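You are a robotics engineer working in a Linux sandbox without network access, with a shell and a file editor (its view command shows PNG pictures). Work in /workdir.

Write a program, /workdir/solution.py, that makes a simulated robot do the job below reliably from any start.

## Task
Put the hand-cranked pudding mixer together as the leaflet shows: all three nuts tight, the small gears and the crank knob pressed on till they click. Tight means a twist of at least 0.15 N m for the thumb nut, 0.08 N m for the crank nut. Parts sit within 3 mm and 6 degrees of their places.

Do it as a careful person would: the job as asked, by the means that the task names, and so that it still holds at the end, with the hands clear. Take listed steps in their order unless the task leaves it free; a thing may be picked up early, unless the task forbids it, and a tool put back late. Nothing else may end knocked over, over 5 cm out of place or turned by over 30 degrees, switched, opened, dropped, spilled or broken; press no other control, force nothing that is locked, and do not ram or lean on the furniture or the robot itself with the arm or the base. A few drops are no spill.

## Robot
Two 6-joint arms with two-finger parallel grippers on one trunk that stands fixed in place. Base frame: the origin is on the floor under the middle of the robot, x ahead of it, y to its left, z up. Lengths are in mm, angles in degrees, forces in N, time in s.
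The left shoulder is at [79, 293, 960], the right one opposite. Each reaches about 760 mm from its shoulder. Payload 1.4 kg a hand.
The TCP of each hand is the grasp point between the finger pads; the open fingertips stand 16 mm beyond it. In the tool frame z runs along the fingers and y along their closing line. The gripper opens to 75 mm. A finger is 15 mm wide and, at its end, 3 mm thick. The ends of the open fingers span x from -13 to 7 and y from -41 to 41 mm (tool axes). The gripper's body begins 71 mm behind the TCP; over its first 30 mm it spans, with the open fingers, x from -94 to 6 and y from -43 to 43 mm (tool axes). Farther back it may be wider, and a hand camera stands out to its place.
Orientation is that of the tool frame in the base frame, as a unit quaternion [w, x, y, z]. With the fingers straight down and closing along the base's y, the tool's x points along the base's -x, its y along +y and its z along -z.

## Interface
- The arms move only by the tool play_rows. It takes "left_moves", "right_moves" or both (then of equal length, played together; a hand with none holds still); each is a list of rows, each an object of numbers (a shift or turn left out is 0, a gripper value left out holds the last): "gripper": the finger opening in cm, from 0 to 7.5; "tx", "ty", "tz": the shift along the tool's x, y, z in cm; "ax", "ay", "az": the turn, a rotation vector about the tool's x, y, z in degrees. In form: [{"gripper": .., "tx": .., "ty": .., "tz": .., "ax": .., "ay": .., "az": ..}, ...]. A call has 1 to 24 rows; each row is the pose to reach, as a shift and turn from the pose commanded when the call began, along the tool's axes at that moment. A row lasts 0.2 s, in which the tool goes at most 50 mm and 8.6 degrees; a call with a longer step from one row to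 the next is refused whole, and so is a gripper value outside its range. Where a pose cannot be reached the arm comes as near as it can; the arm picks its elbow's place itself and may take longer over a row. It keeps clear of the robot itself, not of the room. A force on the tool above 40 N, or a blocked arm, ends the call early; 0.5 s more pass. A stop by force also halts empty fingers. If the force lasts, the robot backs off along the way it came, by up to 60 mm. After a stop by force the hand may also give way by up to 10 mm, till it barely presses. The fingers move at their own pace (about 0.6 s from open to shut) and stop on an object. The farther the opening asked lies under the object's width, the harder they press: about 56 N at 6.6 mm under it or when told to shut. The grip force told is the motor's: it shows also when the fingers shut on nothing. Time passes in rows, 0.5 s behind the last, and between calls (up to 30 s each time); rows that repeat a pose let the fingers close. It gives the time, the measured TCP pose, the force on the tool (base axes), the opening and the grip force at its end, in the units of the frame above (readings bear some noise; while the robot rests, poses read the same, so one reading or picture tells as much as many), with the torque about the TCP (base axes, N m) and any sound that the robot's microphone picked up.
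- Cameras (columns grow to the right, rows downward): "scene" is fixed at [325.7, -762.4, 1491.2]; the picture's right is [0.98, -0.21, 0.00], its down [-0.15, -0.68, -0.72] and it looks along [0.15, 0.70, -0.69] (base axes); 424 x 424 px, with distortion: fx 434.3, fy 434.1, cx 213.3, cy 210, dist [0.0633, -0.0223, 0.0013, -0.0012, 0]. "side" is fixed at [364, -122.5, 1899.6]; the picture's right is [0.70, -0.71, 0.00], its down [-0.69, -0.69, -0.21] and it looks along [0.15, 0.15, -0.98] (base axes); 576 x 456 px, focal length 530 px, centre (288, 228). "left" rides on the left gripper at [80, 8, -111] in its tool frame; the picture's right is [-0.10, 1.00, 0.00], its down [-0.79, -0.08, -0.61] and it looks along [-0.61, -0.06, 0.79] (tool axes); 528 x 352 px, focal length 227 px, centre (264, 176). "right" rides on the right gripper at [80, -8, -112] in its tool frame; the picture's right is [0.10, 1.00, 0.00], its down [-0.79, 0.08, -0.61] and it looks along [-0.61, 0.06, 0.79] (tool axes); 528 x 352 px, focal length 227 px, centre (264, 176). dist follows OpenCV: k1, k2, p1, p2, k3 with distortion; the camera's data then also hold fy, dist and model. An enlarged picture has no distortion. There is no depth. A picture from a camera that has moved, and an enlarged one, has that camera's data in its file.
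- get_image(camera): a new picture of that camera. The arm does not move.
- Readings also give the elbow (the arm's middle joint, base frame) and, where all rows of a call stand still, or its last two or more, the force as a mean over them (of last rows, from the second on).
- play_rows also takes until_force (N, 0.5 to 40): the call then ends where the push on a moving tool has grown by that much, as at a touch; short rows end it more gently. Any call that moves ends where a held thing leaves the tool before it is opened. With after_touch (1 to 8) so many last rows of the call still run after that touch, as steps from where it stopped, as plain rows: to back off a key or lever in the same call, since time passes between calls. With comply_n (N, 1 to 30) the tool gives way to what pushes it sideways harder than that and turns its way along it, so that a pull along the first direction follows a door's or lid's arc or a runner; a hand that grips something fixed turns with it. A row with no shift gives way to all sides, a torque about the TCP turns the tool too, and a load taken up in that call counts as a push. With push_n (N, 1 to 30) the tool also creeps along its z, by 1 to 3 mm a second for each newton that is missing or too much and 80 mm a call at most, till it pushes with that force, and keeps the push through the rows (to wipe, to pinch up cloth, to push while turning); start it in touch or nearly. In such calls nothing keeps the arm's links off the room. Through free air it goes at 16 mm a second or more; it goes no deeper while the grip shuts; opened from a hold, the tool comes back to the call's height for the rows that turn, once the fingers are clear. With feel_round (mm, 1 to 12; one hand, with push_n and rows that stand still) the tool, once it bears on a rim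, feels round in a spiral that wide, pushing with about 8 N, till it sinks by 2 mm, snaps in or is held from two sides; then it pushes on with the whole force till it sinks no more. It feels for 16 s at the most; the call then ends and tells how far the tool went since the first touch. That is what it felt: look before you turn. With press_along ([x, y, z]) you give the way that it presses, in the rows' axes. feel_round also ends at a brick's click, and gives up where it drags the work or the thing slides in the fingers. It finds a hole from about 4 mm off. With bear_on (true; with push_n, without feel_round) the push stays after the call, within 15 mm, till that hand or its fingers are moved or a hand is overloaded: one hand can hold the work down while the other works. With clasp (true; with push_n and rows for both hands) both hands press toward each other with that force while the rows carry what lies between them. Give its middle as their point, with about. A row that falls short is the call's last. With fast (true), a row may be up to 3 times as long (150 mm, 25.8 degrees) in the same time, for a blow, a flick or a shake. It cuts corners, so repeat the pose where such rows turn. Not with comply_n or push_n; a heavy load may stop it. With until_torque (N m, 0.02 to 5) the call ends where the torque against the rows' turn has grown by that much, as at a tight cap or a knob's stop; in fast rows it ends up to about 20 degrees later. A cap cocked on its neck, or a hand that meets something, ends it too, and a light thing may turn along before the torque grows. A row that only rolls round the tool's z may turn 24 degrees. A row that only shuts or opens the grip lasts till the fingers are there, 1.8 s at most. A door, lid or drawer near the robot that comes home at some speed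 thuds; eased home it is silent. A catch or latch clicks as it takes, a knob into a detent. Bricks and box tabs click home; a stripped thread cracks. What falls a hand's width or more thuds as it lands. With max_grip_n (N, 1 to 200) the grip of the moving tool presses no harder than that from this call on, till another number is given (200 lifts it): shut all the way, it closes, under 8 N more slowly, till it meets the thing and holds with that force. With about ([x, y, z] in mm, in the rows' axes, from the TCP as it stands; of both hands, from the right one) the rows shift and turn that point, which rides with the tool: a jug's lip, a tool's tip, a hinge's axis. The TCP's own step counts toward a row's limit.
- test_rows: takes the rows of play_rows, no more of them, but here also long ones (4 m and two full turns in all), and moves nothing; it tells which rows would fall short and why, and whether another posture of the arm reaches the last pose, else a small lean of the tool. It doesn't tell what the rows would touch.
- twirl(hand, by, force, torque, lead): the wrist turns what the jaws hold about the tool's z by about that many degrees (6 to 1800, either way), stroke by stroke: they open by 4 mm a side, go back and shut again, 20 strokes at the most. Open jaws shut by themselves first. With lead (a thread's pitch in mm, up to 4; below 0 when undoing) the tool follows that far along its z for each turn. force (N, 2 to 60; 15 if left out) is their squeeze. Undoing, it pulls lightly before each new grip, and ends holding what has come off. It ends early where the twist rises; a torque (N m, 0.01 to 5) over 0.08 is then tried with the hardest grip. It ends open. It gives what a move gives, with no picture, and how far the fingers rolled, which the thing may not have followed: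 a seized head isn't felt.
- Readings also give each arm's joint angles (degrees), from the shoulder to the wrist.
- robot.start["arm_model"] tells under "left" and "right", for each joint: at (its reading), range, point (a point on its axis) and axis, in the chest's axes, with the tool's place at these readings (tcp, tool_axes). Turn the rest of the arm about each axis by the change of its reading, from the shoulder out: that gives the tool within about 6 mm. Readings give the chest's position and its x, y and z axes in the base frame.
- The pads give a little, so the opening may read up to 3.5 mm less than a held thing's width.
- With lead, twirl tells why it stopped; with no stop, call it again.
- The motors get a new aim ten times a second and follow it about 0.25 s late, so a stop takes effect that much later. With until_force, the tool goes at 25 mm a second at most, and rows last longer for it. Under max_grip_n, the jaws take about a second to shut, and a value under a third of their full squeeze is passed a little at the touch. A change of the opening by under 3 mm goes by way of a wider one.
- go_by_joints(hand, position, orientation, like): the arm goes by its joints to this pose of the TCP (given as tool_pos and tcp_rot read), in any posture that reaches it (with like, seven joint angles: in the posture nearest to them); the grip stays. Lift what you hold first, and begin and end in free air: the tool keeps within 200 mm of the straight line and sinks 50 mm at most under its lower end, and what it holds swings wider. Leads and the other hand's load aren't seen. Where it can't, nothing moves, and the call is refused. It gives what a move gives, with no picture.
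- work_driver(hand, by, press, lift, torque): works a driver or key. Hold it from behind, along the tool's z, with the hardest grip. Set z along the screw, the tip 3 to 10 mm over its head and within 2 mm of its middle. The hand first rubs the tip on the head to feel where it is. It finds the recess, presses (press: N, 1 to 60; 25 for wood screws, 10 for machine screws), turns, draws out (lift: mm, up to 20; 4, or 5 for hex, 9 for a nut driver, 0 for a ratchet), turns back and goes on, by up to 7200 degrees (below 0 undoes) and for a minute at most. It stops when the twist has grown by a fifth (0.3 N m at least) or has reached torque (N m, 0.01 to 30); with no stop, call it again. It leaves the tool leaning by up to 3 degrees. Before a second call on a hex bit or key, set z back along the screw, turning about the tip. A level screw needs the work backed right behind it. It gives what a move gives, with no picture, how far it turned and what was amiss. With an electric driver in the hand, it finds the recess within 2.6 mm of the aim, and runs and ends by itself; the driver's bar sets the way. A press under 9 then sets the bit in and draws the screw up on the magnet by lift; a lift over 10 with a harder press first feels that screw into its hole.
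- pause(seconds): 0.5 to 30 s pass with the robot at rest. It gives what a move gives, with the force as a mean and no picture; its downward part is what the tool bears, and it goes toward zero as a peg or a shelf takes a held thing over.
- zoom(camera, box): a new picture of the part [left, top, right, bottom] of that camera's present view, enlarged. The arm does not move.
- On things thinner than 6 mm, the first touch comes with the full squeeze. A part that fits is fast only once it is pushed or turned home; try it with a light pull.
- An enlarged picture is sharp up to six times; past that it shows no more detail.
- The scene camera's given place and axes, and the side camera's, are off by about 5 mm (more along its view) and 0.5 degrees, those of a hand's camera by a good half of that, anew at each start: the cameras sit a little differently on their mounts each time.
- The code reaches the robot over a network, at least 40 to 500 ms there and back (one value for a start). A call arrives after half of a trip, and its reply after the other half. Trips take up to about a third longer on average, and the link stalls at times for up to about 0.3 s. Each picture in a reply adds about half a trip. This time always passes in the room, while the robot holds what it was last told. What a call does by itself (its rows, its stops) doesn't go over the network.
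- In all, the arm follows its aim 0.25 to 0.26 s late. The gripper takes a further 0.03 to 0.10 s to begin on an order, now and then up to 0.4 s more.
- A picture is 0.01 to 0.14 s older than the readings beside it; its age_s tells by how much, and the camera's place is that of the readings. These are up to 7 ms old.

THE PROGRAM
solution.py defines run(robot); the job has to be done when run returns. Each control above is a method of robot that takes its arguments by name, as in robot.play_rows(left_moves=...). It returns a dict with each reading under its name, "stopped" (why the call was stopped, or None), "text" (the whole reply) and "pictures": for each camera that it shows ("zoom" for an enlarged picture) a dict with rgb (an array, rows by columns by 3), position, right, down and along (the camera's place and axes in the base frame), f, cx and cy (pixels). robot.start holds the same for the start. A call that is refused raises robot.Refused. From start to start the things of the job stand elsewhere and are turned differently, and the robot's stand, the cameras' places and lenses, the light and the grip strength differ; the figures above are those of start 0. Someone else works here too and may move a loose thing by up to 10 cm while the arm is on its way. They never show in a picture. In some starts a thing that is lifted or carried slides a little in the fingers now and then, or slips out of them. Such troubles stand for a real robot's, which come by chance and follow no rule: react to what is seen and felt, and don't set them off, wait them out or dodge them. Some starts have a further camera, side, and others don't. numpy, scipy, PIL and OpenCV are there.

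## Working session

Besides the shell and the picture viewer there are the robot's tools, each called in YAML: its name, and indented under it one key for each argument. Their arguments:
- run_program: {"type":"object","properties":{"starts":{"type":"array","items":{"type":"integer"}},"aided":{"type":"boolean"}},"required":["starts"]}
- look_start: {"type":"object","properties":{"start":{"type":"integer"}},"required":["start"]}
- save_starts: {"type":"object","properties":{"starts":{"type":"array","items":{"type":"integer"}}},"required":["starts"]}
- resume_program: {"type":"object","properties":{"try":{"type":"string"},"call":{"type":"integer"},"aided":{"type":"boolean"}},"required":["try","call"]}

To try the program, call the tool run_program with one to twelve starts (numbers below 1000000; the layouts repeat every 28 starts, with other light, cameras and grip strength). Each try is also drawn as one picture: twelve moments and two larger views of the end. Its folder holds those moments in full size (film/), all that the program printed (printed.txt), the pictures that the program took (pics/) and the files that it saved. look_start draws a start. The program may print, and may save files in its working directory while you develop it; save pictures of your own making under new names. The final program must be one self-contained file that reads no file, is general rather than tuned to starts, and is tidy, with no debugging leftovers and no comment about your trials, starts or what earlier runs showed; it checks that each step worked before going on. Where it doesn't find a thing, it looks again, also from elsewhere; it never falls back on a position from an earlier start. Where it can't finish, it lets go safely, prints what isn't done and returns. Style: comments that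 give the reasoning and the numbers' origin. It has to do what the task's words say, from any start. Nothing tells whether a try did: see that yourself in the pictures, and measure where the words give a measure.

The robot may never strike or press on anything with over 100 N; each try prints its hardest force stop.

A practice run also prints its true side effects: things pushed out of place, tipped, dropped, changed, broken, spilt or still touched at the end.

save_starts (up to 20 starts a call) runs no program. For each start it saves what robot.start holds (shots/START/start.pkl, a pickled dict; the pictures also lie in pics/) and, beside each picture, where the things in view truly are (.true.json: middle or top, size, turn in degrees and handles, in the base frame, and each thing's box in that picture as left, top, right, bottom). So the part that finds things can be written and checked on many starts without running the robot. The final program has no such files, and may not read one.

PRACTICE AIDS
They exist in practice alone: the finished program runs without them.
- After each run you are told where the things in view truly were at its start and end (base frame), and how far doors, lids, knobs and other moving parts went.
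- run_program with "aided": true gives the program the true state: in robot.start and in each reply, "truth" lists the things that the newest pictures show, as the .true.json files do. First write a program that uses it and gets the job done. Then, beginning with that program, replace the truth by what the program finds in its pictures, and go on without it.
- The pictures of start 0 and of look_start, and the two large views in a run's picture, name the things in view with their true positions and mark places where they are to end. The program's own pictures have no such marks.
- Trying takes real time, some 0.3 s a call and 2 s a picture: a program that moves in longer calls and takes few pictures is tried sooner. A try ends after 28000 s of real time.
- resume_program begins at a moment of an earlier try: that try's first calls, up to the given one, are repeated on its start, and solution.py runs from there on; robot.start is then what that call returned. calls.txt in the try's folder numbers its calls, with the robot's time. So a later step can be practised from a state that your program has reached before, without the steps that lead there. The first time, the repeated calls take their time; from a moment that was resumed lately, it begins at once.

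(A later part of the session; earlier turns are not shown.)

View /tmp/a.png

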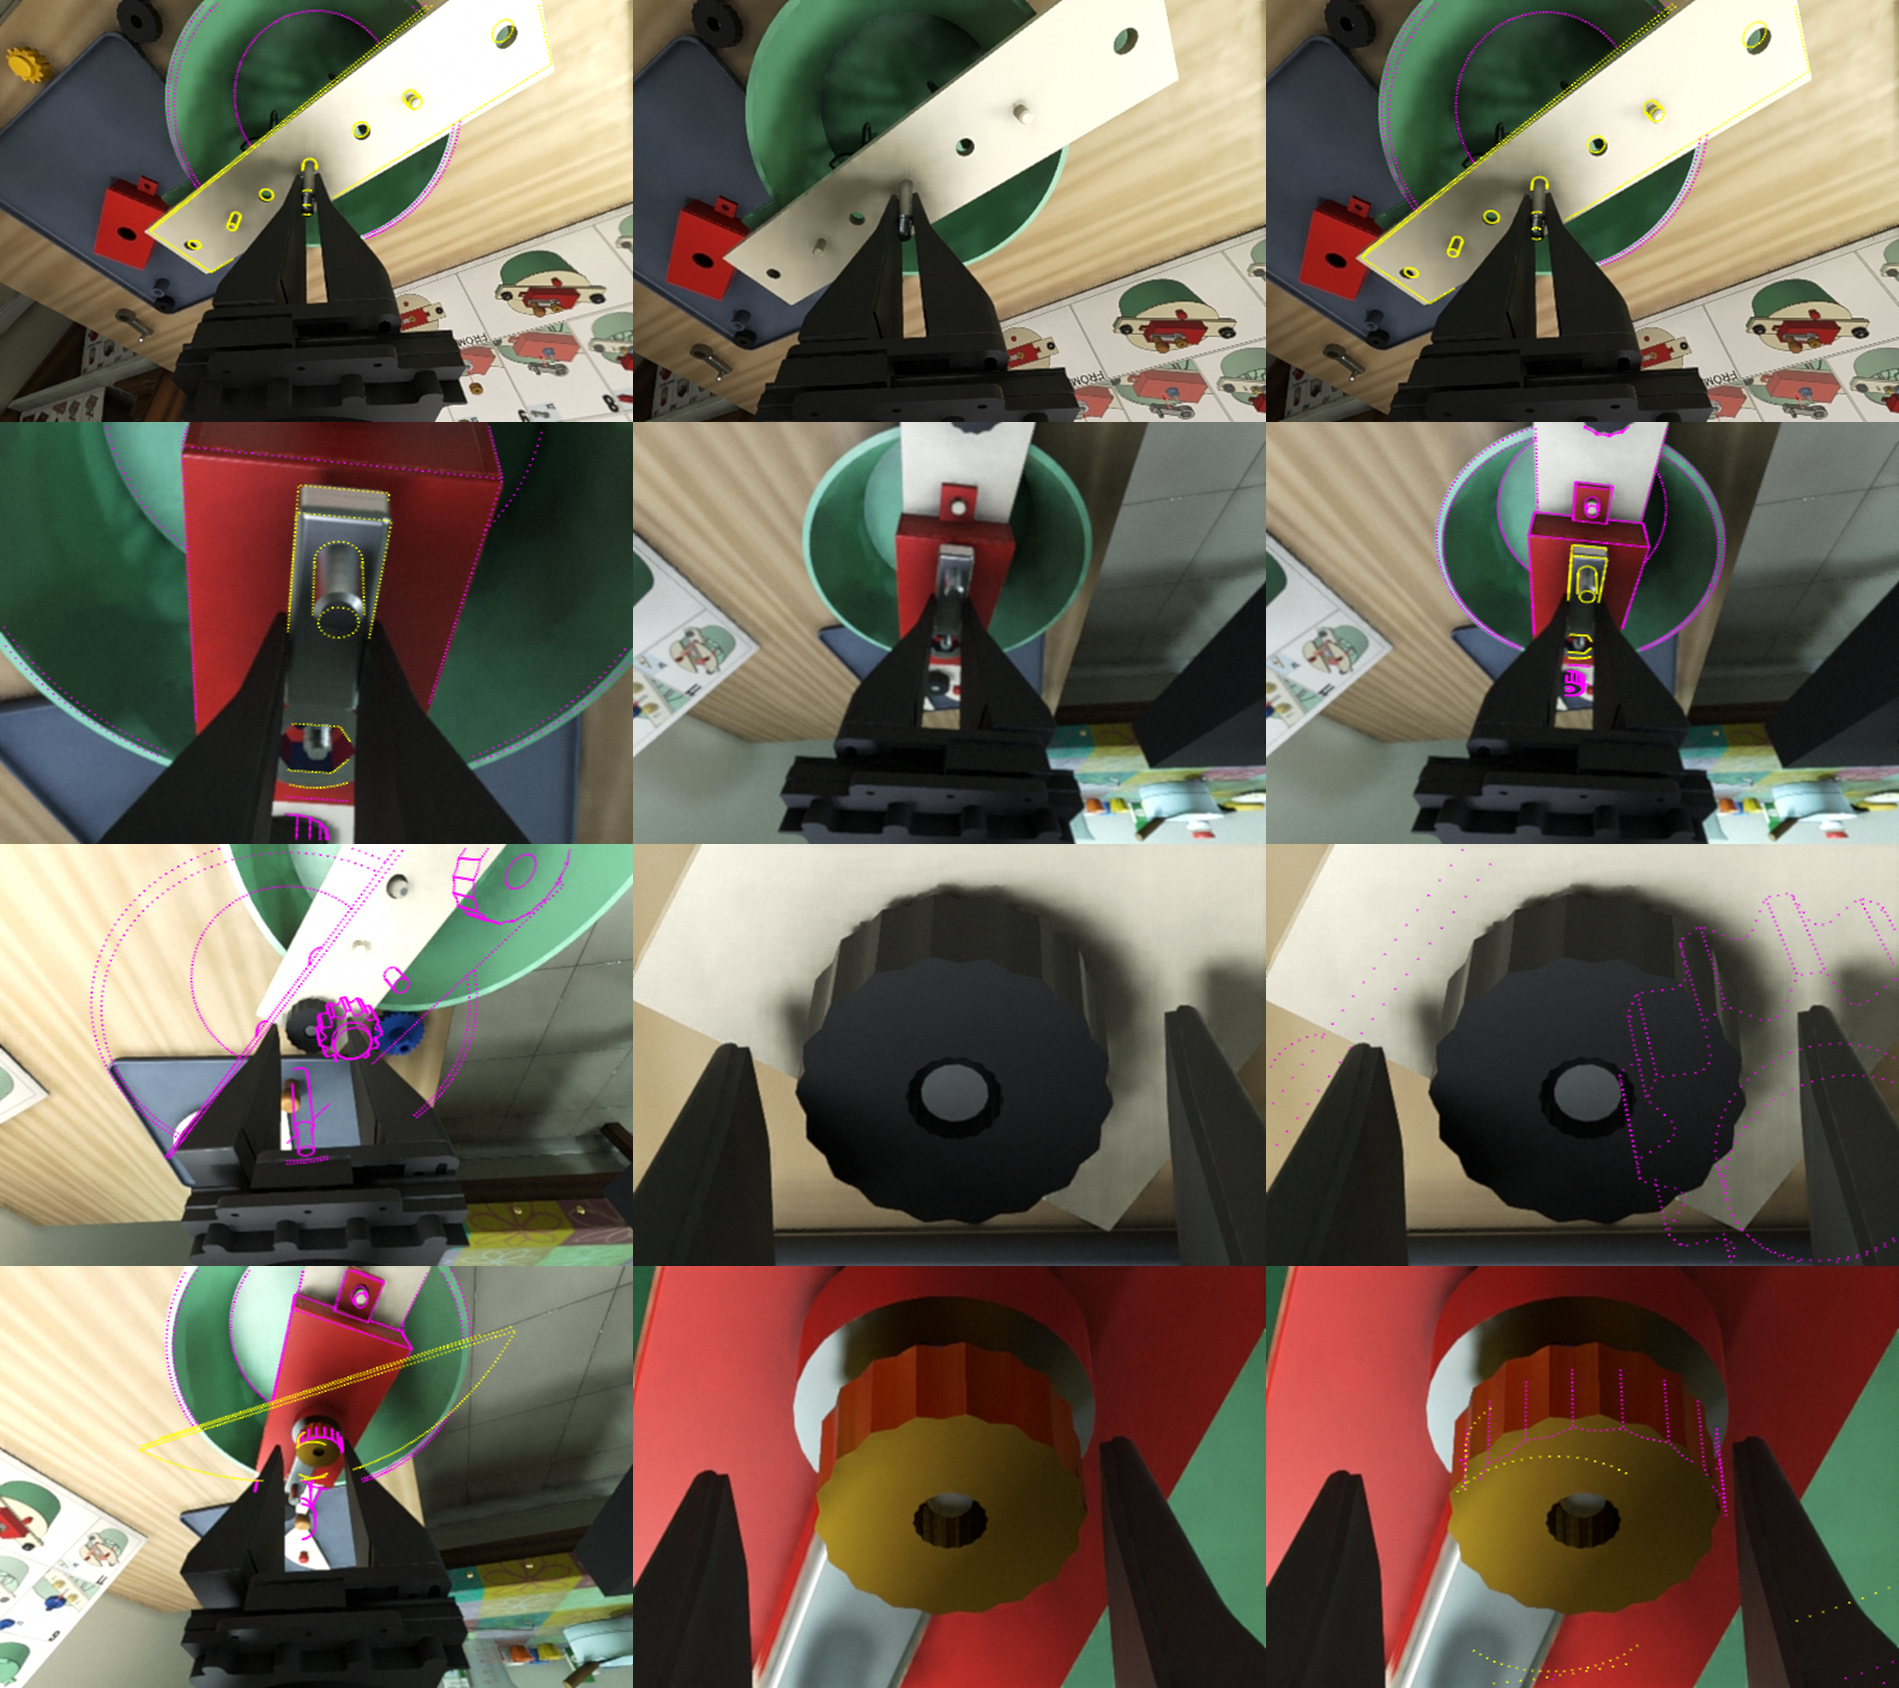

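```bash
cd /workdir && wc -l src/*.py dev/*.py && cat src/10_math.py src/20_shape.py src/25_hand.py
```

```text
    85 src/10_math.py
   166 src/20_shape.py
    51 src/25_hand.py
   231 src/27_parts.py
   248 src/30_view.py
    78 src/40_kin.py
   252 src/50_arm.py
   123 src/60_room.py
   152 src/65_plan.py
    90 src/68_detect.py
   298 src/70_sight.py
   304 src/80_hands.py
   308 src/85_mixer.py
    21 src/90_run.py
    14 dev/armfit.py
    78 dev/ba.py
    54 dev/base0.py
    10 dev/build.py
    12 dev/collect.py
    11 dev/det.py
    16 dev/e1.py
    17 dev/e2.py
    32 dev/e3.py
    14 dev/e4.py
    21 dev/e5.py
    31 dev/e6.py
    31 dev/e7.py
    12 dev/finger0.py
    20 dev/fitpart.py
    20 dev/kin0.py
    25 dev/layouts.py
    20 dev/lib.py
    16 dev/lint.py
    13 dev/mont.py
    12 dev/offline.py
    29 dev/orb.py
    20 dev/pics.py
    33 dev/probe1.py
    18 dev/shapes0.py
    61 dev/shapes1.py
    54 dev/state.py
    26 dev/tap.py
     4 dev/truth.py
  3131 total
import copy
import functools
import math
import re

import cv2
import numpy as np
from scipy.ndimage import maximum_filter
from scipy.spatial import ConvexHull
from scipy.spatial.transform import Rotation

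# ======================================================================================
# Poses: 4 x 4 matrices, mm and degrees
# ======================================================================================

UP = np.array([0.0, 0.0, 1.0])


def rot(vector):
    """Rotation matrix of a rotation vector in degrees."""
    return cv2.Rodrigues(np.radians(np.asarray(vector, float)))[0]


def rot_vector(R):
    return np.degrees(Rotation.from_matrix(R[:3, :3]).as_rotvec())


def pose(place=(0, 0, 0), R=None):
    T = np.eye(4)
    T[:3, 3] = place
    if R is not None:
        T[:3, :3] = R
    return T


def upright(place, yaw=0.0):
    return pose(place, rot([0, 0, yaw]))


def inv(T):
    return pose(-T[:3, :3].T @ T[:3, 3], T[:3, :3].T)


def apply(T, points):
    return np.asarray(points, float) @ T[:3, :3].T + T[:3, 3]


def shifted(T, shift):
    return pose(T[:3, 3] + shift, T[:3, :3])


def nudged(T, step):
    """T shifted by step[:3] and turned about its own origin by step[3:] (outer axes)."""
    return pose(T[:3, 3] + step[:3], rot(step[3:]) @ T[:3, :3])


def gap(A, B):
    """The step for which nudged(B, step) is A."""
    return np.r_[A[:3, 3] - B[:3, 3], rot_vector(A[:3, :3] @ B[:3, :3].T)]


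def yaw_of(T):
    return math.degrees(math.atan2(T[1, 0], T[0, 0]))


def lean_of(T):
    return math.degrees(math.acos(np.clip(T[2, 2], -1, 1)))


def wrap(angle, period=360.0):
    return (angle + period / 2) % period - period / 2


def heading(angle):
    return np.array([math.cos(math.radians(angle)), math.sin(math.radians(angle)), 0.0])


def norm(vector):
    return float(np.linalg.norm(vector))


def unit(vectors):
    return vectors / (np.linalg.norm(vectors, axis=-1, keepdims=True) + 1e-12)


# ======================================================================================
# Shapes: the edges that a thing shows, and the convex solids with which it hides edges
# ======================================================================================

def ring(radius, count=24, at=(0, 0), start=0.0):
    angles = np.radians(start) + np.arange(count) * 2 * math.pi / count
    return np.c_[np.cos(angles), np.sin(angles)] * radius + at


def cog(count, *corners):
    """Outline with `count` teeth, each made of corners (radius, degrees from the tooth's middle)."""
    return np.array([radius * heading(k * 360 / count + angle)[:2] for k in range(count) for radius, angle in corners])


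def box(x0, x1, y0, y1):
    return np.array([[x0, y0], [x1, y0], [x1, y1], [x0, y1]], float)


def at_height(outline, z):
    return np.c_[outline, np.full(len(outline), z)]


class Shape:
    """Origin: the middle of the foot; z up. `pitch` is the spacing of the edge samples."""

    SKIN = 0.25     # solids are shrunk by this, so that they don't hide their own edges

    def __init__(self, pitch=1.0):
        self.pitch = pitch
        self.points, self.tangents, self.weights = np.zeros((0, 3)), np.zeros((0, 3)), np.zeros(0)
        self.rods = []          # round bodies: their outline depends on the view
        self.shoulders = []     # rounded top edges: likewise
        self.solids = []        # (planes, middle, radius)
        self.hulls = []         # the corners of each convex piece that the hand must keep clear of
        self.corners = np.zeros((0, 3))

    def _add(self, points, tangents, weight):
        self.points = np.r_[self.points, points]
        self.tangents = np.r_[self.tangents, np.broadcast_to(unit(tangents), points.shape)]
        self.weights = np.r_[self.weights, np.full(len(points), weight)]

    def _steps(self, length, least=1, pitch=None):
        count = max(least, round(length / (pitch or self.pitch)))
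        return (np.arange(count)[:, None] + 0.5) / count

    def line(self, a, b, weight=1.0):
        a, b = np.array(a, float), np.array(b, float)
        self._add(a + self._steps(norm(b - a)) * (b - a), b - a, weight)

    def loop(self, outline, z, weight=1.0):
        corners = at_height(outline, z)
        for a, b in zip(corners, np.roll(corners, -1, 0)):
            self.line(a, b, weight)

    def circle(self, radius, z, at=(0, 0), weight=1.0, arc=(0, 360)):
        span = math.radians(arc[1] - arc[0])
        angles = math.radians(arc[0]) + span * self._steps(span * radius, 16)[:, 0]
        c, s = np.cos(angles), np.sin(angles)
        self._add(at_height(np.c_[c, s] * radius + at, z), np.c_[-s, c, 0 * c], weight)

    def solid(self, corners):
        planes = np.unique(ConvexHull(corners).equations.round(5), axis=0)
        planes[:, 3] += self.SKIN
        middle = (corners.min(0) + corners.max(0)) / 2
        self.solids.append((planes, middle, np.linalg.norm(corners - middle, axis=1).max()))
        self.bulk(corners)

    def bulk(self, corners):
        """A convex piece that is in the hand's way, but hides nothing."""
        self.hulls.append(corners)
        self.corners = np.r_[self.corners, corners]

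    def prism(self, outline, z0, z1, top=1.0, foot=0.5, side=0.5, filled=True):
        """An outline drawn upward; the numbers weigh its edges (0 leaves them out)."""
        for z, weight in ((z1, top), (z0, foot)):
            if weight:
                self.loop(outline, z, weight)
        for corner in outline if side else ():
            self.line([*corner, z0], [*corner, z1], side)
        if filled:
            self.solid(np.r_[at_height(outline, z0), at_height(outline, z1)])

    def cone(self, r0, z0, r1, z1, at=(0, 0), top=1.0, foot=0.5, side=1.0, filled=True):
        for radius, z, weight in ((r1, z1, top), (r0, z0, foot)):
            if weight:
                self.circle(radius, z, at, weight)
        if side:
            self.rod([*at, z0], r0, [*at, z1], r1, side)
        if filled:
            count = 32 if r0 > 10 else 16
            self.solid(np.r_[at_height(ring(r0, count, at), z0), at_height(ring(r1, count, at), z1)])

    def rod(self, a, ra, b, rb, weight=1.0):
        self.rods.append((np.array(a, float), ra, np.array(b, float), rb, weight))

    def shoulder(self, radius, z, rounding, at=(0, 0)):
        """The rounded edge of an upright round body with its top at z."""
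        self.shoulders.append((np.array([*at, z - rounding]), radius - rounding, rounding))
        self.cone(radius, z - rounding, radius - 0.6 * rounding, z, at, top=0, foot=0, side=0)

    def edges(self, eye):
        """Points, tangents and weights of all edges as seen from `eye` (own frame)."""
        points, tangents, weights = [self.points], [self.tangents], [self.weights]
        for a, ra, b, rb, weight in self.rods:
            length = norm(b - a)
            axis = (b - a) / length
            along = (eye - a) @ axis
            toward = eye - a - along * axis
            cosine = (ra + (rb - ra) * along / length) / (norm(toward) + 1e-9)
            if abs(cosine) > 0.95:      # seen end-on, it has no straight outline
                continue
            toward = unit(toward)
            steps = self._steps(length, 3)
            for sine in np.array([1, -1]) * math.sqrt(1 - cosine ** 2):
                out = cosine * toward + sine * np.cross(axis, toward)
                p, q = a + ra * out, b + rb * out
                points.append(p + steps * (q - p))
                tangents.append(np.tile(unit(q - p), (len(steps), 1)))
                weights.append(np.full(len(steps), weight))
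        for middle, radius, rounding in self.shoulders:
            sight = unit(middle - eye)
            angles = math.atan2(sight[1], sight[0]) + (self._steps(3 * (radius + rounding), 8) - 0.5) * math.pi
            out = np.c_[np.cos(angles), np.sin(angles), 0 * angles]
            normals = unit(abs(sight[2]) * out + (out @ sight)[:, None] * UP)      # at right angles to the sight
            points.append(middle + radius * out + rounding * normals)
            tangents.append(np.cross(normals, sight))
            weights.append(np.ones(len(out)))
        return np.concatenate(points), unit(np.concatenate(tangents)), np.concatenate(weights)

    def hides(self, eye, points, grow=0.0):
        """Which of the points lie behind or in the solids, seen from `eye` (own frame)."""
        hidden = np.zeros(len(points), bool)
        rays = points - eye
        lengths = np.linalg.norm(rays, axis=1)
        for planes, middle, radius in self.solids:
            nearest = np.clip(rays @ (middle - eye) / lengths ** 2, 0, 1)
            miss = np.linalg.norm(rays * nearest[:, None] - (middle - eye), axis=1)
            near = np.flatnonzero(~hidden & (miss < radius + 2 * grow))
            if len(near):
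                rate = rays[near] @ planes[:, :3].T + 1e-9
                cross = (grow - planes[:, 3] - planes[:, :3] @ eye) / rate
                enter = np.where(rate < 0, cross, 0).max(1)
                leave = np.where(rate > 0, cross, 1).min(1)
                hidden[near] = np.maximum(enter, 0) < np.minimum(leave, 1)
        return hidden


class Group:
    """Several (shape, pose) members that are fitted as one."""

    pitch = 1.5

    def __init__(self, members):
        self.members = members

    def edges(self, eye):
        parts = []
        for shape, T in self.members:
            points, tangents, weights = shape.edges(apply(inv(T), eye))
            parts.append((apply(T, points), tangents @ T[:3, :3].T, weights))
        return tuple(map(np.concatenate, zip(*parts)))

    def hides(self, eye, points, grow=0.0):
        return np.any([shape.hides(apply(inv(T), eye), apply(inv(T), points), grow) for shape, T in self.members], 0)


def finger_shape(opening, edges=True):
    """Both fingers and the gripper's body in the tool frame, as measured in the hand cameras."""
    shape = Shape()
    # (z, thickness) of a finger's outer edge on the camera's side; (z, x) of its far edge.
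    outer = ((14.5, 2.97), (8, 4.11), (0, 5.49), (-8, 6.86), (-13, 7.93), (-30, 14.92), (-47, 21.91))
    far = ((14, -3.7), (8, -10.8), (2, -17.7), (-4, -22.7), (-10, -27.7), (-18, -34.2), (-26, -40.5),
           (-34, -47.6))
    for side in (-1, 1):
        def at(x, out, z):
            return [x, side * (opening / 2 + out), z]

        if edges:
            front = [at(5.8 + 0.0106 * (16 - z), thick, z) for z, thick in outer]
            back = [at(x, 0.045 * (16 - z) - 0.39, z) for z, x in far]
            for chain in (front, back) if opening > 35 else (front,):
                for a, b in zip(chain, chain[1:]):
                    shape.line(a, b)
            shape.line(at(5.3, 0.6, 16), at(5.3, 1.8, 16), 6)
        else:
            cuts = [[at(x, out, z) for x, out in ((6.3, -0.3), (6.3, thick), (end, inner), (end, inner + 3))]
                    for z, thick, end, inner in ((16.3, 2.8, -3, -0.3), (0, 5.6, -20, 0), (-12, 7.7, -30, 0.5),
                                                 (-50, 23.5, -62, 2), (-70, 24, -90, 2))]
            for a, b in zip(cuts, cuts[1:]):
                shape.solid(np.array(a + b))
    if not edges:
        shape.prism(box(-94, 2, -45, 45), -180, -66, top=0, foot=0, side=0)
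    return shape


def lattice(low, high, pitch):
    """Points on the faces of a box."""
    axes = [np.linspace(a, b, max(2, math.ceil((b - a) / pitch) + 1)) for a, b in zip(low, high)]
    points = np.stack(np.meshgrid(*axes), -1).reshape(-1, 3)
    return points[((points == low) | (points == high)).any(1)]


@functools.lru_cache(None)
def hand_points(opening, side):
    """Points all over a hand (tool frame), to be kept clear of things."""
    parts = []
    for z in np.r_[16:-30:-3.5, -30:-75:-8]:
        far = np.interp(-z, [-16, -2, 18, 34, 55, 70], [-3, -18, -34, -48, -75, -92])
        thick = np.interp(-z, [-16, 13, 47, 70], [2.8, 8, 22, 24])
        for x in np.linspace(far, 6.3, math.ceil((6.3 - far) / (4 if z > -30 else 9)) + 1):
            parts += [[[x, way * (opening / 2 + out), z] for out in (0, thick / 2, thick) for way in (-1, 1)]]
    parts += [lattice([-94, -48, -101], [6, 48, -71], 10), lattice([-100, -32, -200], [-12, 32, -101], 14),
              lattice([-12, -5, -128], [80, 5, -117], 8) + [0, 4 * side, 0],      # the camera's stalk
              lattice([-12, -12, -24], [12, 12, 0], 6) @ rot([0, -37.6, 0]).T + [80, 8 * side, -112]]
    return np.concatenate(parts)
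```

```bash
cd /workdir && cat src/27_parts.py src/30_view.py
```

```text
# ======================================================================================
# The parts, measured in close pictures (mm). Each stands on z = 0; x is its long axis.
# ======================================================================================

TABLE = 720.0       # height of the table's top; the calibration ties each arm to it
# How far from the mixer's middle the studs, the beaters, the cover's pins and the crank's pin are.
STUD, SOCKET, PIN, THROW = 111.0, 36.0, 65.0, 50.3


def bowl_shape():
    shape = Shape(2.5)
    shape.cone(77.9, 6.4, 95.5, 90, filled=False)
    shape.circle(91.8, 90)
    shape.circle(74.3, 7.2)
    rings = [at_height(ring(radius, 32), z) for radius, z in ((77.9, 6.4), (95.5, 90), (75.8, 7.2), (92.8, 90))]
    for k in range(32):
        shape.solid(np.concatenate([points[[k - 1, k]] for points in rings]))
    shape.prism(ring(76, 32), 0, 7.2, top=0, foot=0, side=0)
    shape.pitch = 1.2
    for way in (-1, 1):
        socket, stud = (way * SOCKET, 0), (way * STUD, 0)
        shape.cone(8.9, 7.2, 8.9, 27.1, socket, foot=0.3)
        shape.circle(5.6, 27.1, socket)
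        shape.prism(box(way * 93.6, way * 125.7, -18.8, 18.8), 82.1, 89.3, top=0, foot=0, side=0)
        for z in (82.1, 89.3):
            shape.line([way * 125.7, -17, z], [way * 125.7, 17, z], 0.5)
            for y in (-18.8, 18.8):
                shape.line([way * 95.6, y, z], [way * 123.7, y, z], 0.5)
        shape.cone(3.8, 89.3, 3.8, 111, stud, top=0, foot=0)
        shape.circle(2.9, 112, stud, 0.5)
    return shape


def small_gear_shape():
    shape = Shape(0.7)
    teeth = cog(12, (10.9, -12), (13.45, -4), (13.45, 4), (10.9, 12))
    shape.prism(teeth, 0, 12, foot=0.3, side=0, filled=False)
    shape.cone(10.9, 0, 10.9, 12, top=0, foot=0, side=0)
    for tooth in teeth.reshape(12, 4, 2):
        shape.prism(tooth, 0, 12, top=0, foot=0, side=0)
        for corner in tooth[1:3]:
            shape.line([*corner, 0], [*corner, 12], 0.2)
    shape.cone(7.8, 12, 7.8, 16.2, top=0.3)
    shape.shoulder(7.8, 17, 0.8)
    return shape


def large_gear_shape():
    shape = Shape(0.9)
    teeth = cog(24, (23, 1.5), (25.5, 5.5), (25.5, 9.5), (23, 13.5))
    shape.prism(teeth, 0, 12, foot=0.3, side=0, filled=False)
    shape.cone(23.7, 0, 23.7, 12, top=0, foot=0, side=0)
    shape.rod([0, 0, 0], 25.4, [0, 0, 12], 25.4)
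    shape.cone(10, 12, 10, 24.5, top=0.5, foot=1)
    shape.prism(ring(9.3, 6, start=30), 24.5, 32.7, side=1)
    shape.loop(ring(7.85, 6, start=30), 34)
    shape.circle(4.2, 34, weight=2)
    return shape


def nut_shape(radius, height, bore):
    shape = Shape(0.6)
    flutes = cog(18, (1.021 * radius, 0), (0.979 * radius, 10))
    shape.prism(flutes, 3, height, foot=0.7, side=0, filled=False)
    for corner in flutes[::2]:
        shape.line([*corner, 3], [*corner, height], 0.15)
    shape.cone(0.99 * radius, 3, 0.99 * radius, height, top=0, foot=0, side=0)
    shape.circle(bore, height, weight=2)
    shape.cone(0.7 * radius, 0, 0.7 * radius, 3, top=0, foot=0, side=0)
    return shape


def knob_shape():
    shape = Shape(0.7)
    shape.cone(9, 0, 9, 15, top=0, foot=1)
    shape.cone(9, 15, 12, 22, top=0.5)
    shape.cone(12, 22, 12, 31.2, top=0, foot=0)
    shape.shoulder(12, 36, 4.8)
    return shape


def beater_shape():
    shape = Shape(1.2)
    shape.cone(4, 0, 4, 88, top=0)
    shape.cone(3, 90, 3, 101.3, top=0, foot=0)
    shape.cone(3, 101.3, 1.5, 104, foot=0)
    for k in range(4):
        bends = [out * heading(45 + 90 * k) + z * UP
                 for out, z in ((4, 23.4), (25.1, 27.9), (28.2, 47.6), (16.2, 65.9), (4, 70.9))]
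        for a, b in zip(bends, bends[1:]):
            shape.rod(a, 1.35, b, 1.35, 0.6)
    shape.bulk(np.r_[at_height(ring(29), 26), at_height(ring(29), 50)])
    shape.bulk(np.r_[at_height(ring(22), 50), at_height(ring(22), 70)])
    return shape


def bridge_shape():
    shape = Shape(1.5)
    shape.prism(box(-126, 126, -28, 28), 0, 8)
    shape.pitch = 0.8
    for way in (-1, 1):
        shape.circle(4.3, 8, (way * STUD, 0))
        shape.circle(4.2, 8, (way * SOCKET, 0))
        shape.cone(2.9, 8, 2.9, 20, (way * PIN, 0), top=0.5, foot=0.3, side=0.5)
    shape.cone(4, 8, 4, 42.5, top=0.3, foot=0.3, side=0.6)
    shape.cone(3, 42.5, 3, 53.5, top=0.6, foot=0)
    return shape


def cover_shape():
    shape = Shape(1.2)
    shape.prism(box(-55.6, 55.6, -29.5, 29.5), 0, 23)
    shape.circle(10.8, 23)
    for way in (-1, 1):
        shape.prism(box(way * 55.6, way * 73, -9, 9), 0, 4.6)
        shape.circle(3.75, 4.6, (way * PIN, 0))
    return shape


def crank_shape():
    shape = Shape(0.8)
    shape.cone(14.6, 0, 14.6, 8.5, top=0)
    shape.circle(14.6, 8.5, arc=(32, 328))
    shape.loop(ring(9.65, 6, start=30), 8.5, 1.5)
    shape.prism(box(12.5, 59, -7.5, 7.5), 0, 7.8, top=0, foot=0, side=0)
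    for z, weight in ((7.8, 1), (0, 0.5)):
        corners = at_height(box(12.5, 59, -7.5, 7.5), z)
        for a, b in zip(corners, corners[1:]):
            shape.line(a, b, weight)
    shape.cone(4, 7.8, 4, 21.5, (THROW, 0), top=0)
    shape.circle(3.1, 22.8, (THROW, 0))
    return shape


def lid_shape():
    """Its origin is the middle of its arc, which comes to lie over the middle of the bowl."""
    def segment(radius, y, count):
        angles = np.linspace(math.asin(y / radius), math.pi - math.asin(y / radius), count)
        return np.c_[np.cos(angles), np.sin(angles)] * radius

    shape = Shape(1.5)
    shape.prism(segment(98.2, 30.3, 33), 5.5, 8.1, side=0)
    shape.prism(segment(91, 33.4, 17), 0, 5.5, top=0, side=0)
    shape.pitch = 0.8
    shape.cone(7.8, 8.1, 7.8, 17.3, (0, 60), top=0, foot=1)
    shape.cone(9.8, 17.3, 9.8, 25, (0, 60), top=0, foot=1)
    shape.shoulder(9.8, 27.8, 2.8, (0, 60))
    return shape


def tray_shape():
    def outline(inset):
        return np.concatenate([ring(13 - inset, 16, (x * 124.5, y * 137), 90 * k)[:5]
                               for k, (x, y) in enumerate(((1, 1), (-1, 1), (-1, -1), (1, -1)))])

    shape = Shape(4)
    outer, inner = outline(0), outline(6)
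    shape.prism(outer, 0, 11, foot=1, side=0, filled=False)
    shape.loop(inner, 11, 0.5)
    shape.prism(inner, 0, 4, top=0, foot=0, side=0)
    for k in range(len(outer)):
        shape.bulk(np.r_[at_height(outer[[k - 1, k]], 12), at_height(inner[[k - 1, k]], 12)])
    return shape


def tube_shape():
    shape = Shape()
    shape.cone(9, 0, 9, 20)
    shape.circle(5.4, 20)
    return shape


def evenly(outline, pitch):
    """Points along a closed outline, at most `pitch` apart."""
    return np.concatenate([np.linspace(a, b, math.ceil(norm(b - a) / pitch), endpoint=False)
                           for a, b in zip(outline, np.roll(outline, -1, 0))])


def underside(corners):
    """A grid of points all over the foot of a convex piece."""
    outline = cv2.convexHull(corners[:, :2].astype(np.float32))
    xs, ys = (np.arange(low + 2, high, 8.0) for low, high in zip(corners.min(0)[:2], corners.max(0)[:2]))
    inside = [(x, y) for x in xs for y in ys if cv2.pointPolygonTest(outline, (x, y), False) > 0]
    return at_height(np.reshape(inside, (-1, 2)), corners[:, 2].min())


ANY = range(0, 360, 15)
ALONG = (0, 180)


class Kind:
    """A kind of thing, and how it is held.

    period: the turn after which it looks the same (0 if round); spins: those after which it fits
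    the same; handles: for each, the lowest point that the fingertips reach on the upright line
    through it, its width, and the hand's headings that fit. All but the first are makeshifts."""

    def __init__(self, name, shape, count=1, period=360, spins=ANY, handles=()):
        self.name, self.shape, self.count, self.period = name, shape, count, period
        self.spins, self.handles = spins, handles
        self.height = shape.corners[:, 2].max()
        self.rim = at_height(evenly(cv2.convexHull(shape.corners[:, :2].astype(np.float32))[:, 0], 12), 0)
        self.points = np.concatenate([shape.corners] + [underside(corners) for corners in shape.hulls])
        self.middle = (self.rim.min(0) + self.rim.max(0)) / 2
        self.extent = np.linalg.norm(self.rim - self.middle, axis=1).max()


BOWL = Kind("bowl", bowl_shape(), period=180)
TRAY = Kind("tray", tray_shape(), 2, 180)
TUBE = Kind("holder tube", tube_shape(), 2, 0)      # these stand fixed on one of the trays
BEATER = Kind("beater", beater_shape(), 2, 90, ANY, [((0, 0, 77), 8, ANY)])
BRIDGE = Kind("bridge", bridge_shape(), 1, 180, ALONG, [((0, 0, 24), 8, ANY)])
THUMB_NUT = Kind("thumb nut", nut_shape(14, 15, 4.27), 2, 20, ANY, [((0, 0, 3.5), 28, ANY), ((0, 0, 9.2), 28, ANY)])
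SMALL_GEAR = Kind("small gear", small_gear_shape(), 2, 30, ANY, [((0, 0, 3), 23, ANY), ((0, 0, 7), 23, ANY)])
LARGE_GEAR = Kind("large gear", large_gear_shape(), 1, 60, range(0, 360, 60), [((0, 0, 15), 20, ANY)])
COVER = Kind("cover", cover_shape(), 1, 180, ALONG, [((0, 0, 8), 59, ALONG), ((0, 0, 14), 59, ALONG),
                                                     ((30, 0, 14), 59, ALONG), ((-30, 0, 14), 59, ALONG)])
CRANK = Kind("crank arm", crank_shape(), 1, 360, ALONG, [((29, 0, 2), 15, ALONG), ((THROW, 0, 11), 8, ANY)])
CRANK_NUT = Kind("crank nut", nut_shape(12, 13, 3.23), 1, 20, ANY, [((0, 0, 3.5), 24, ANY), ((0, 0, 9.2), 24, ANY)])
KNOB = Kind("crank knob", knob_shape(), 1, 0, ANY, [((0, 0, 19), 24, ANY)])
LID = Kind("splash lid", lid_shape(), 2, 360, (0,), [((0, 60, 13), 20, ANY)])
PARTS = (BEATER, BRIDGE, THUMB_NUT, SMALL_GEAR, LARGE_GEAR, COVER, CRANK, CRANK_NUT, KNOB, LID)


class Thing:
    def __init__(self, kind, T):
        self.kind, self.shape, self.T = kind, kind.shape, T
        self.home = T           # where it was last taken from the table
        self.tight = False


# ======================================================================================
# Pictures, and fitting shapes to their edges
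# ======================================================================================

def sample(image, pixels):
    grid = np.asarray(pixels, np.float32).reshape(len(pixels), -1, 2)
    values = cv2.remap(image, grid, None, cv2.INTER_LINEAR, borderMode=cv2.BORDER_REPLICATE)
    return values.reshape(np.shape(pixels)[:-1] + image.shape[2:])


class View:
    """A picture with the pose T of its camera (x right, y down, z along the view)."""

    def __init__(self, picture, T=None, cover=()):
        self.rgb = np.asarray(picture["rgb"])
        self.size = np.array(self.rgb.shape[1::-1])
        self.f = float(picture["f"])
        self.centre = np.array([picture["cx"], picture["cy"]]) - 0.5     # pixel middles
        if picture.get("dist") is not None:
            lens = np.array([[self.f, 0, self.centre[0]], [0, self.f, self.centre[1]], [0, 0, 1]])
            self.rgb = cv2.undistort(self.rgb, lens, np.array(picture["dist"], float))
        self.told = camera_pose(picture)
        self.T = self.told if T is None else T
        self.cover = list(cover)        # (shape, pose in the camera's frame): the own hand
        self.free = None                # if given: 1 for the pixels that no known thing explains
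        self._blurred = {}

    @property
    def eye(self):
        return self.T[:3, 3]

    def moved(self, T):
        """The same picture, taken as from another pose, with nothing known to hide it."""
        view = copy.copy(self)
        view.T, view.cover = T, []
        return view

    def without(self, things):
        """The same view, with the hand and the (shape, pose) things blotted out of its grain."""
        view = copy.copy(self)
        view.free, view._blurred = np.ones(self.rgb.shape[:2], np.float32), {}
        for shape, T in [(shape, self.T @ T) for shape, T in self.cover] + list(things):
            for corners in shape.hulls:
                corners = apply(T, corners)
                # A tray's floor has no edges of its own, and parts stand on it.
                if self.local(corners)[:, 2].min() > 20 and corners[:, 2].max() > TABLE + 6:
                    outline = cv2.convexHull(self.pixels(corners).round().astype(np.int32))
                    cv2.fillConvexPoly(view.free, outline, 0)
                    cv2.polylines(view.free, [outline], True, 0, 9)     # allows for 3 mm of error
        return view

    def frame(self, points, margin):
        """A box to enlarge that holds the points; six times is the most that gains detail."""
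        pixels = self.pixels(points)
        low, high = pixels.min(0), pixels.max(0)
        share = ((high - low + 2 * margin * self.scale(np.mean(points, 0))) / self.size).max()
        size = np.round(self.size * np.clip(share, 1 / 6, 1))
        corner = np.clip(np.round((low + high - size) / 2), 0, self.size - size)
        return np.r_[corner, corner + size].astype(int).tolist()

    def local(self, points):
        return (points - self.eye) @ self.T[:3, :3]

    def pixels(self, points):
        local = self.local(np.asarray(points, float))
        return self.f * local[..., :2] / np.maximum(local[..., 2:], 1.0) + self.centre

    def rays(self, pixels):
        flat = (np.asarray(pixels, float) - self.centre) / self.f
        return np.concatenate([flat, np.ones_like(flat[..., :1])], -1) @ self.T[:3, :3].T

    def on_plane(self, pixels, z):
        rays = self.rays(pixels)
        return self.eye + rays * (z - self.eye[2]) / np.minimum(rays[..., 2:], -1e-3)

    def scale(self, point):
        """Pixels to the mm at that point."""
        return self.f / max(self.local(np.asarray(point, float))[2], 40.0)

    def shows(self, points, things=(), margin=3):
        """Which points are in the picture and not behind the hand or the (shape, pose) things."""
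        pixels = self.pixels(points)
        shown = ((pixels > margin) & (pixels < self.size - 1 - margin)).all(1)
        shown &= self.local(points)[:, 2] > 20
        blockers = [(shape, self.T @ T, 1.2) for shape, T in self.cover]
        for shape, T, grow in blockers + [(shape, T, 0.0) for shape, T in things]:
            back = inv(T)
            shown[shown] = ~shape.hides(apply(back, self.eye), apply(back, points[shown]), grow)
        return shown

    def blurred(self, sigma):
        if sigma not in self._blurred:
            self._blurred[sigma] = cv2.GaussianBlur(self.rgb.astype(np.float32), (0, 0), sigma)
        return self._blurred[sigma]

    def grain(self, sigma):
        """Edge strength times (cos, sin) of twice the edge's angle, spread by `sigma` pixels.

        Clutter averages out to nothing in such a map, while an outline adds up."""
        if ("grain", sigma) not in self._blurred:
            image = self.blurred(0.8)
            gx, gy = (cv2.Sobel(image, cv2.CV_32F, *d, scale=0.25) for d in ((1, 0), (0, 1)))
            level = (image.mean(2) + 25) ** 2
            parts = np.dstack([(gx * gx - gy * gy).sum(2), 2 * (gx * gy).sum(2)]) / level[..., None]
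            parts /= np.linalg.norm(parts, axis=2, keepdims=True) + 0.15 ** 2
            if self.free is not None:
                parts *= self.free[..., None]
            self._blurred["grain", sigma] = cv2.GaussianBlur(parts, (0, 0), sigma) * math.hypot(1, sigma / 1.4)
        return self._blurred["grain", sigma]

    def agreement(self, edges, poses, blur, most=160):
        """For each pose: how well the picture's grain follows the edges (own frame), within `blur` mm.
        With several columns of weights, there is a score for each."""
        if len(edges[0]) < 8 or not len(poses):
            return np.zeros(len(poses))
        some = np.linspace(0, len(edges[0]) - 1, min(most, len(edges[0]))).astype(int)
        points, tangents, weights = (part[some].astype(np.float32) for part in edges)
        local = (inv(self.T) @ poses).astype(np.float32)
        x, y, z = (local[:, k, :3] @ points.T + local[:, k, 3:] for k in range(3))
        dx, dy, dz = (local[:, k, :3] @ tangents.T for k in range(3))
        z = np.maximum(z, 20)
        x, y = x / z, y / z
        dx, dy = dx - x * dz, dy - y * dz
        u, v = (np.float32(self.f) * part + np.float32(mid) for part, mid in zip((x, y), self.centre))
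        sigma = np.clip(blur * self.f / max(float(np.median(local[:, 2, 3])), 40), 1, 24)
        image = self.grain(round(1.4 ** round(math.log(sigma, 1.4))))       # a few widths serve for all
        grain = np.concatenate([cv2.remap(image, u[k:k + 30000], v[k:k + 30000], cv2.INTER_LINEAR)
                                for k in range(0, len(u), 30000)])      # remap's limit is 32767 rows
        match = (grain[..., 0] * (dy * dy - dx * dx) - grain[..., 1] * 2 * dx * dy) / (dx * dx + dy * dy + 1e-9)
        return np.minimum(match, 1) @ weights / (weights.sum(0) + 1e-9)

    def outline(self, shape, T, things=()):
        """The shape's visible edge samples (own frame): points, tangents, weights."""
        points, tangents, weights = shape.edges(apply(inv(T), self.eye))
        shown = self.shows(apply(T, points), [(shape, T), *things])
        return points[shown], tangents[shown], weights[shown]

    def across(self, points, tangents):
        """Pixels of edge points, and unit vectors across the edge there."""
        pixels = self.pixels(points)
        along = unit(self.pixels(points + 0.1 * tangents) - pixels)
        return pixels, np.stack([-along[..., 1], along[..., 0]], -1)

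    def steps_near(self, pixels, normals, reach, keep=4):
        """The strongest colour steps within `reach` pixels across each edge sample.

        Returns their offsets in pixels and their strengths (0 to 1). Strength is contrast
        relative to the brightness there, so that shade and sunlight count alike."""
        stride = max(1, round(reach / 14))
        offsets = np.arange(-math.ceil(reach / stride) - 2, math.ceil(reach / stride) + 3) * stride
        line = pixels[:, None] + offsets[:, None] * normals[:, None]
        along = np.stack([normals[:, 1], -normals[:, 0]], 1)[:, None] * 1.5 * stride
        image = self.blurred(0.7 * stride)
        before, middle, after = (sample(image, line + k * along) for k in (-1, 0, 1))
        profile = (before + middle + after) / 3
        slope = np.linalg.norm(profile[:, 2:] - profile[:, :-2], axis=2)
        askew = np.linalg.norm(after - before, axis=2)[:, 1:-1] / 1.5
        contrast = np.maximum(slope - askew, 0) / (profile[:, 1:-1].mean(2) + 25)
        left, peak, right = slope[:, :-2], slope[:, 1:-1], slope[:, 2:]
        strength = contrast[:, 1:-1] ** 2 / (contrast[:, 1:-1] ** 2 + 0.12 ** 2)
        strength *= (peak >= left) & (peak > right)
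        place = offsets[2:-2] + stride * (right - left) / (2 * np.maximum(2 * peak - left - right, 1e-3))
        best = np.argsort(-strength, 1)[:, :keep]
        return np.take_along_axis(place, best, 1), np.take_along_axis(strength, best, 1)


def camera_pose(picture):
    axes = np.c_[picture["right"], picture["down"], picture["along"]]
    return pose(picture["position"], Rotation.from_matrix(axes).as_matrix())


class Fit:
    """A fitted pose T, the share `score` of its visible edges that the pictures bear out,
    their length `seen` in mm, and the information matrix `info` (mm, degrees) of T."""

    def __init__(self, T, score=0.0, seen=0.0, info=None):
        self.T, self.score, self.seen = T, score, seen
        self.info = np.zeros((6, 6)) if info is None else info


def edge_terms(view, shape, T, things, reach):
    """For the visible samples: how each moves across its edge per step of T (pixels), the
    picture's steps near it, their strengths, the sample's weight, and pixels to the mm."""
    points, tangents, weights = view.outline(shape, T, things)
    if len(points) < 4:
        return None
    points = apply(T, points)
    pixels, normals = view.across(points, tangents @ T[:3, :3].T)
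    local = view.local(points)
    scale = view.f / local[:, 2]
    sway = np.c_[normals, -(normals * local[:, :2]).sum(1) / local[:, 2]] * scale[:, None]
    sway = sway @ view.T[:3, :3].T
    rows = np.c_[sway, np.radians(np.cross(points - T[:3, 3], sway))]
    offsets, strengths = view.steps_near(pixels, normals, max(3.0, reach * np.median(scale)))
    return rows, offsets, strengths, weights, scale


def fit(views, shape, T, spread, things=(), reach=2.0, anchor=None):
    """Draw the shape from pose T onto the edges in the views.

    `spread` holds six standard deviations (or their covariance) round `anchor` (T if left
    out); `reach` is how far in mm the edges may lie from where T puts them."""
    spread = np.asarray(spread, float)
    prior = np.linalg.inv(spread) if spread.ndim == 2 else np.diag(spread ** -2.0)
    anchor = T if anchor is None else anchor
    reaches = [reach]
    while reaches[-1] > 0.7:
        reaches.append(reaches[-1] / 2.2)
    for reach in reaches + reaches[-1:]:
        terms = [t for t in (edge_terms(v, shape, T, things, reach) for v in views) if t]
        if not terms:
            return Fit(T)
        rows, offsets, strengths, weights, scale = map(np.concatenate, zip(*terms))
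        step, pull = np.zeros(6), gap(anchor, T)
        for width in (0.6, 0.5, 0.4, 0.3, 0.3, 0.3):
            # Each sample is shared among its steps by their nearness; 0.15 stands for "none".
            sigma = np.maximum(width * reach * scale, 0.7)
            miss = offsets - (rows @ step)[:, None]
            like = strengths * np.exp(-0.5 * (miss / sigma[:, None]) ** 2)
            share = like / (like.sum(1, keepdims=True) + 0.15) * (weights / sigma ** 2)[:, None]
            info = rows.T @ (rows * share.sum(1)[:, None])
            step = np.linalg.solve(info + prior, rows.T @ (share * offsets).sum(1) + prior @ pull)
        T = nudged(T, step)
    miss = (offsets - (rows @ step)[:, None]) / np.maximum(0.3 * scale, 0.9)[:, None]
    borne = (strengths * np.exp(-0.5 * miss ** 2)).max(1)
    return Fit(T, float(borne @ weights / weights.sum()), weights.sum() * shape.pitch, info)


def poses_at(xs, ys, zs, yaws):
    """Upright poses on a grid."""
    x, y, z, yaw = (part.ravel() for part in np.meshgrid(xs, ys, zs, np.radians(yaws)))
    poses = np.tile(np.eye(4), (len(x), 1, 1))
    poses[:, :3, 3] = np.c_[x, y, z]
    poses[:, 0, 0], poses[:, 1, 0] = np.cos(yaw), np.sin(yaw)
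    poses[:, 1, 1], poses[:, 0, 1] = np.cos(yaw), -np.sin(yaw)
    return poses


def peaks(poses, scores, count, apart):
    """The best poses that lie at least `apart` mm from each other, with their scores."""
    found, scores = [], scores.copy()
    while len(found) < count and len(scores) and scores.max() > 0:
        best = scores.argmax()
        found.append((poses[best], scores[best]))
        scores[np.linalg.norm(poses[:, :3, 3] - poses[best, :3, 3], axis=1) < apart] = 0
    return found
```

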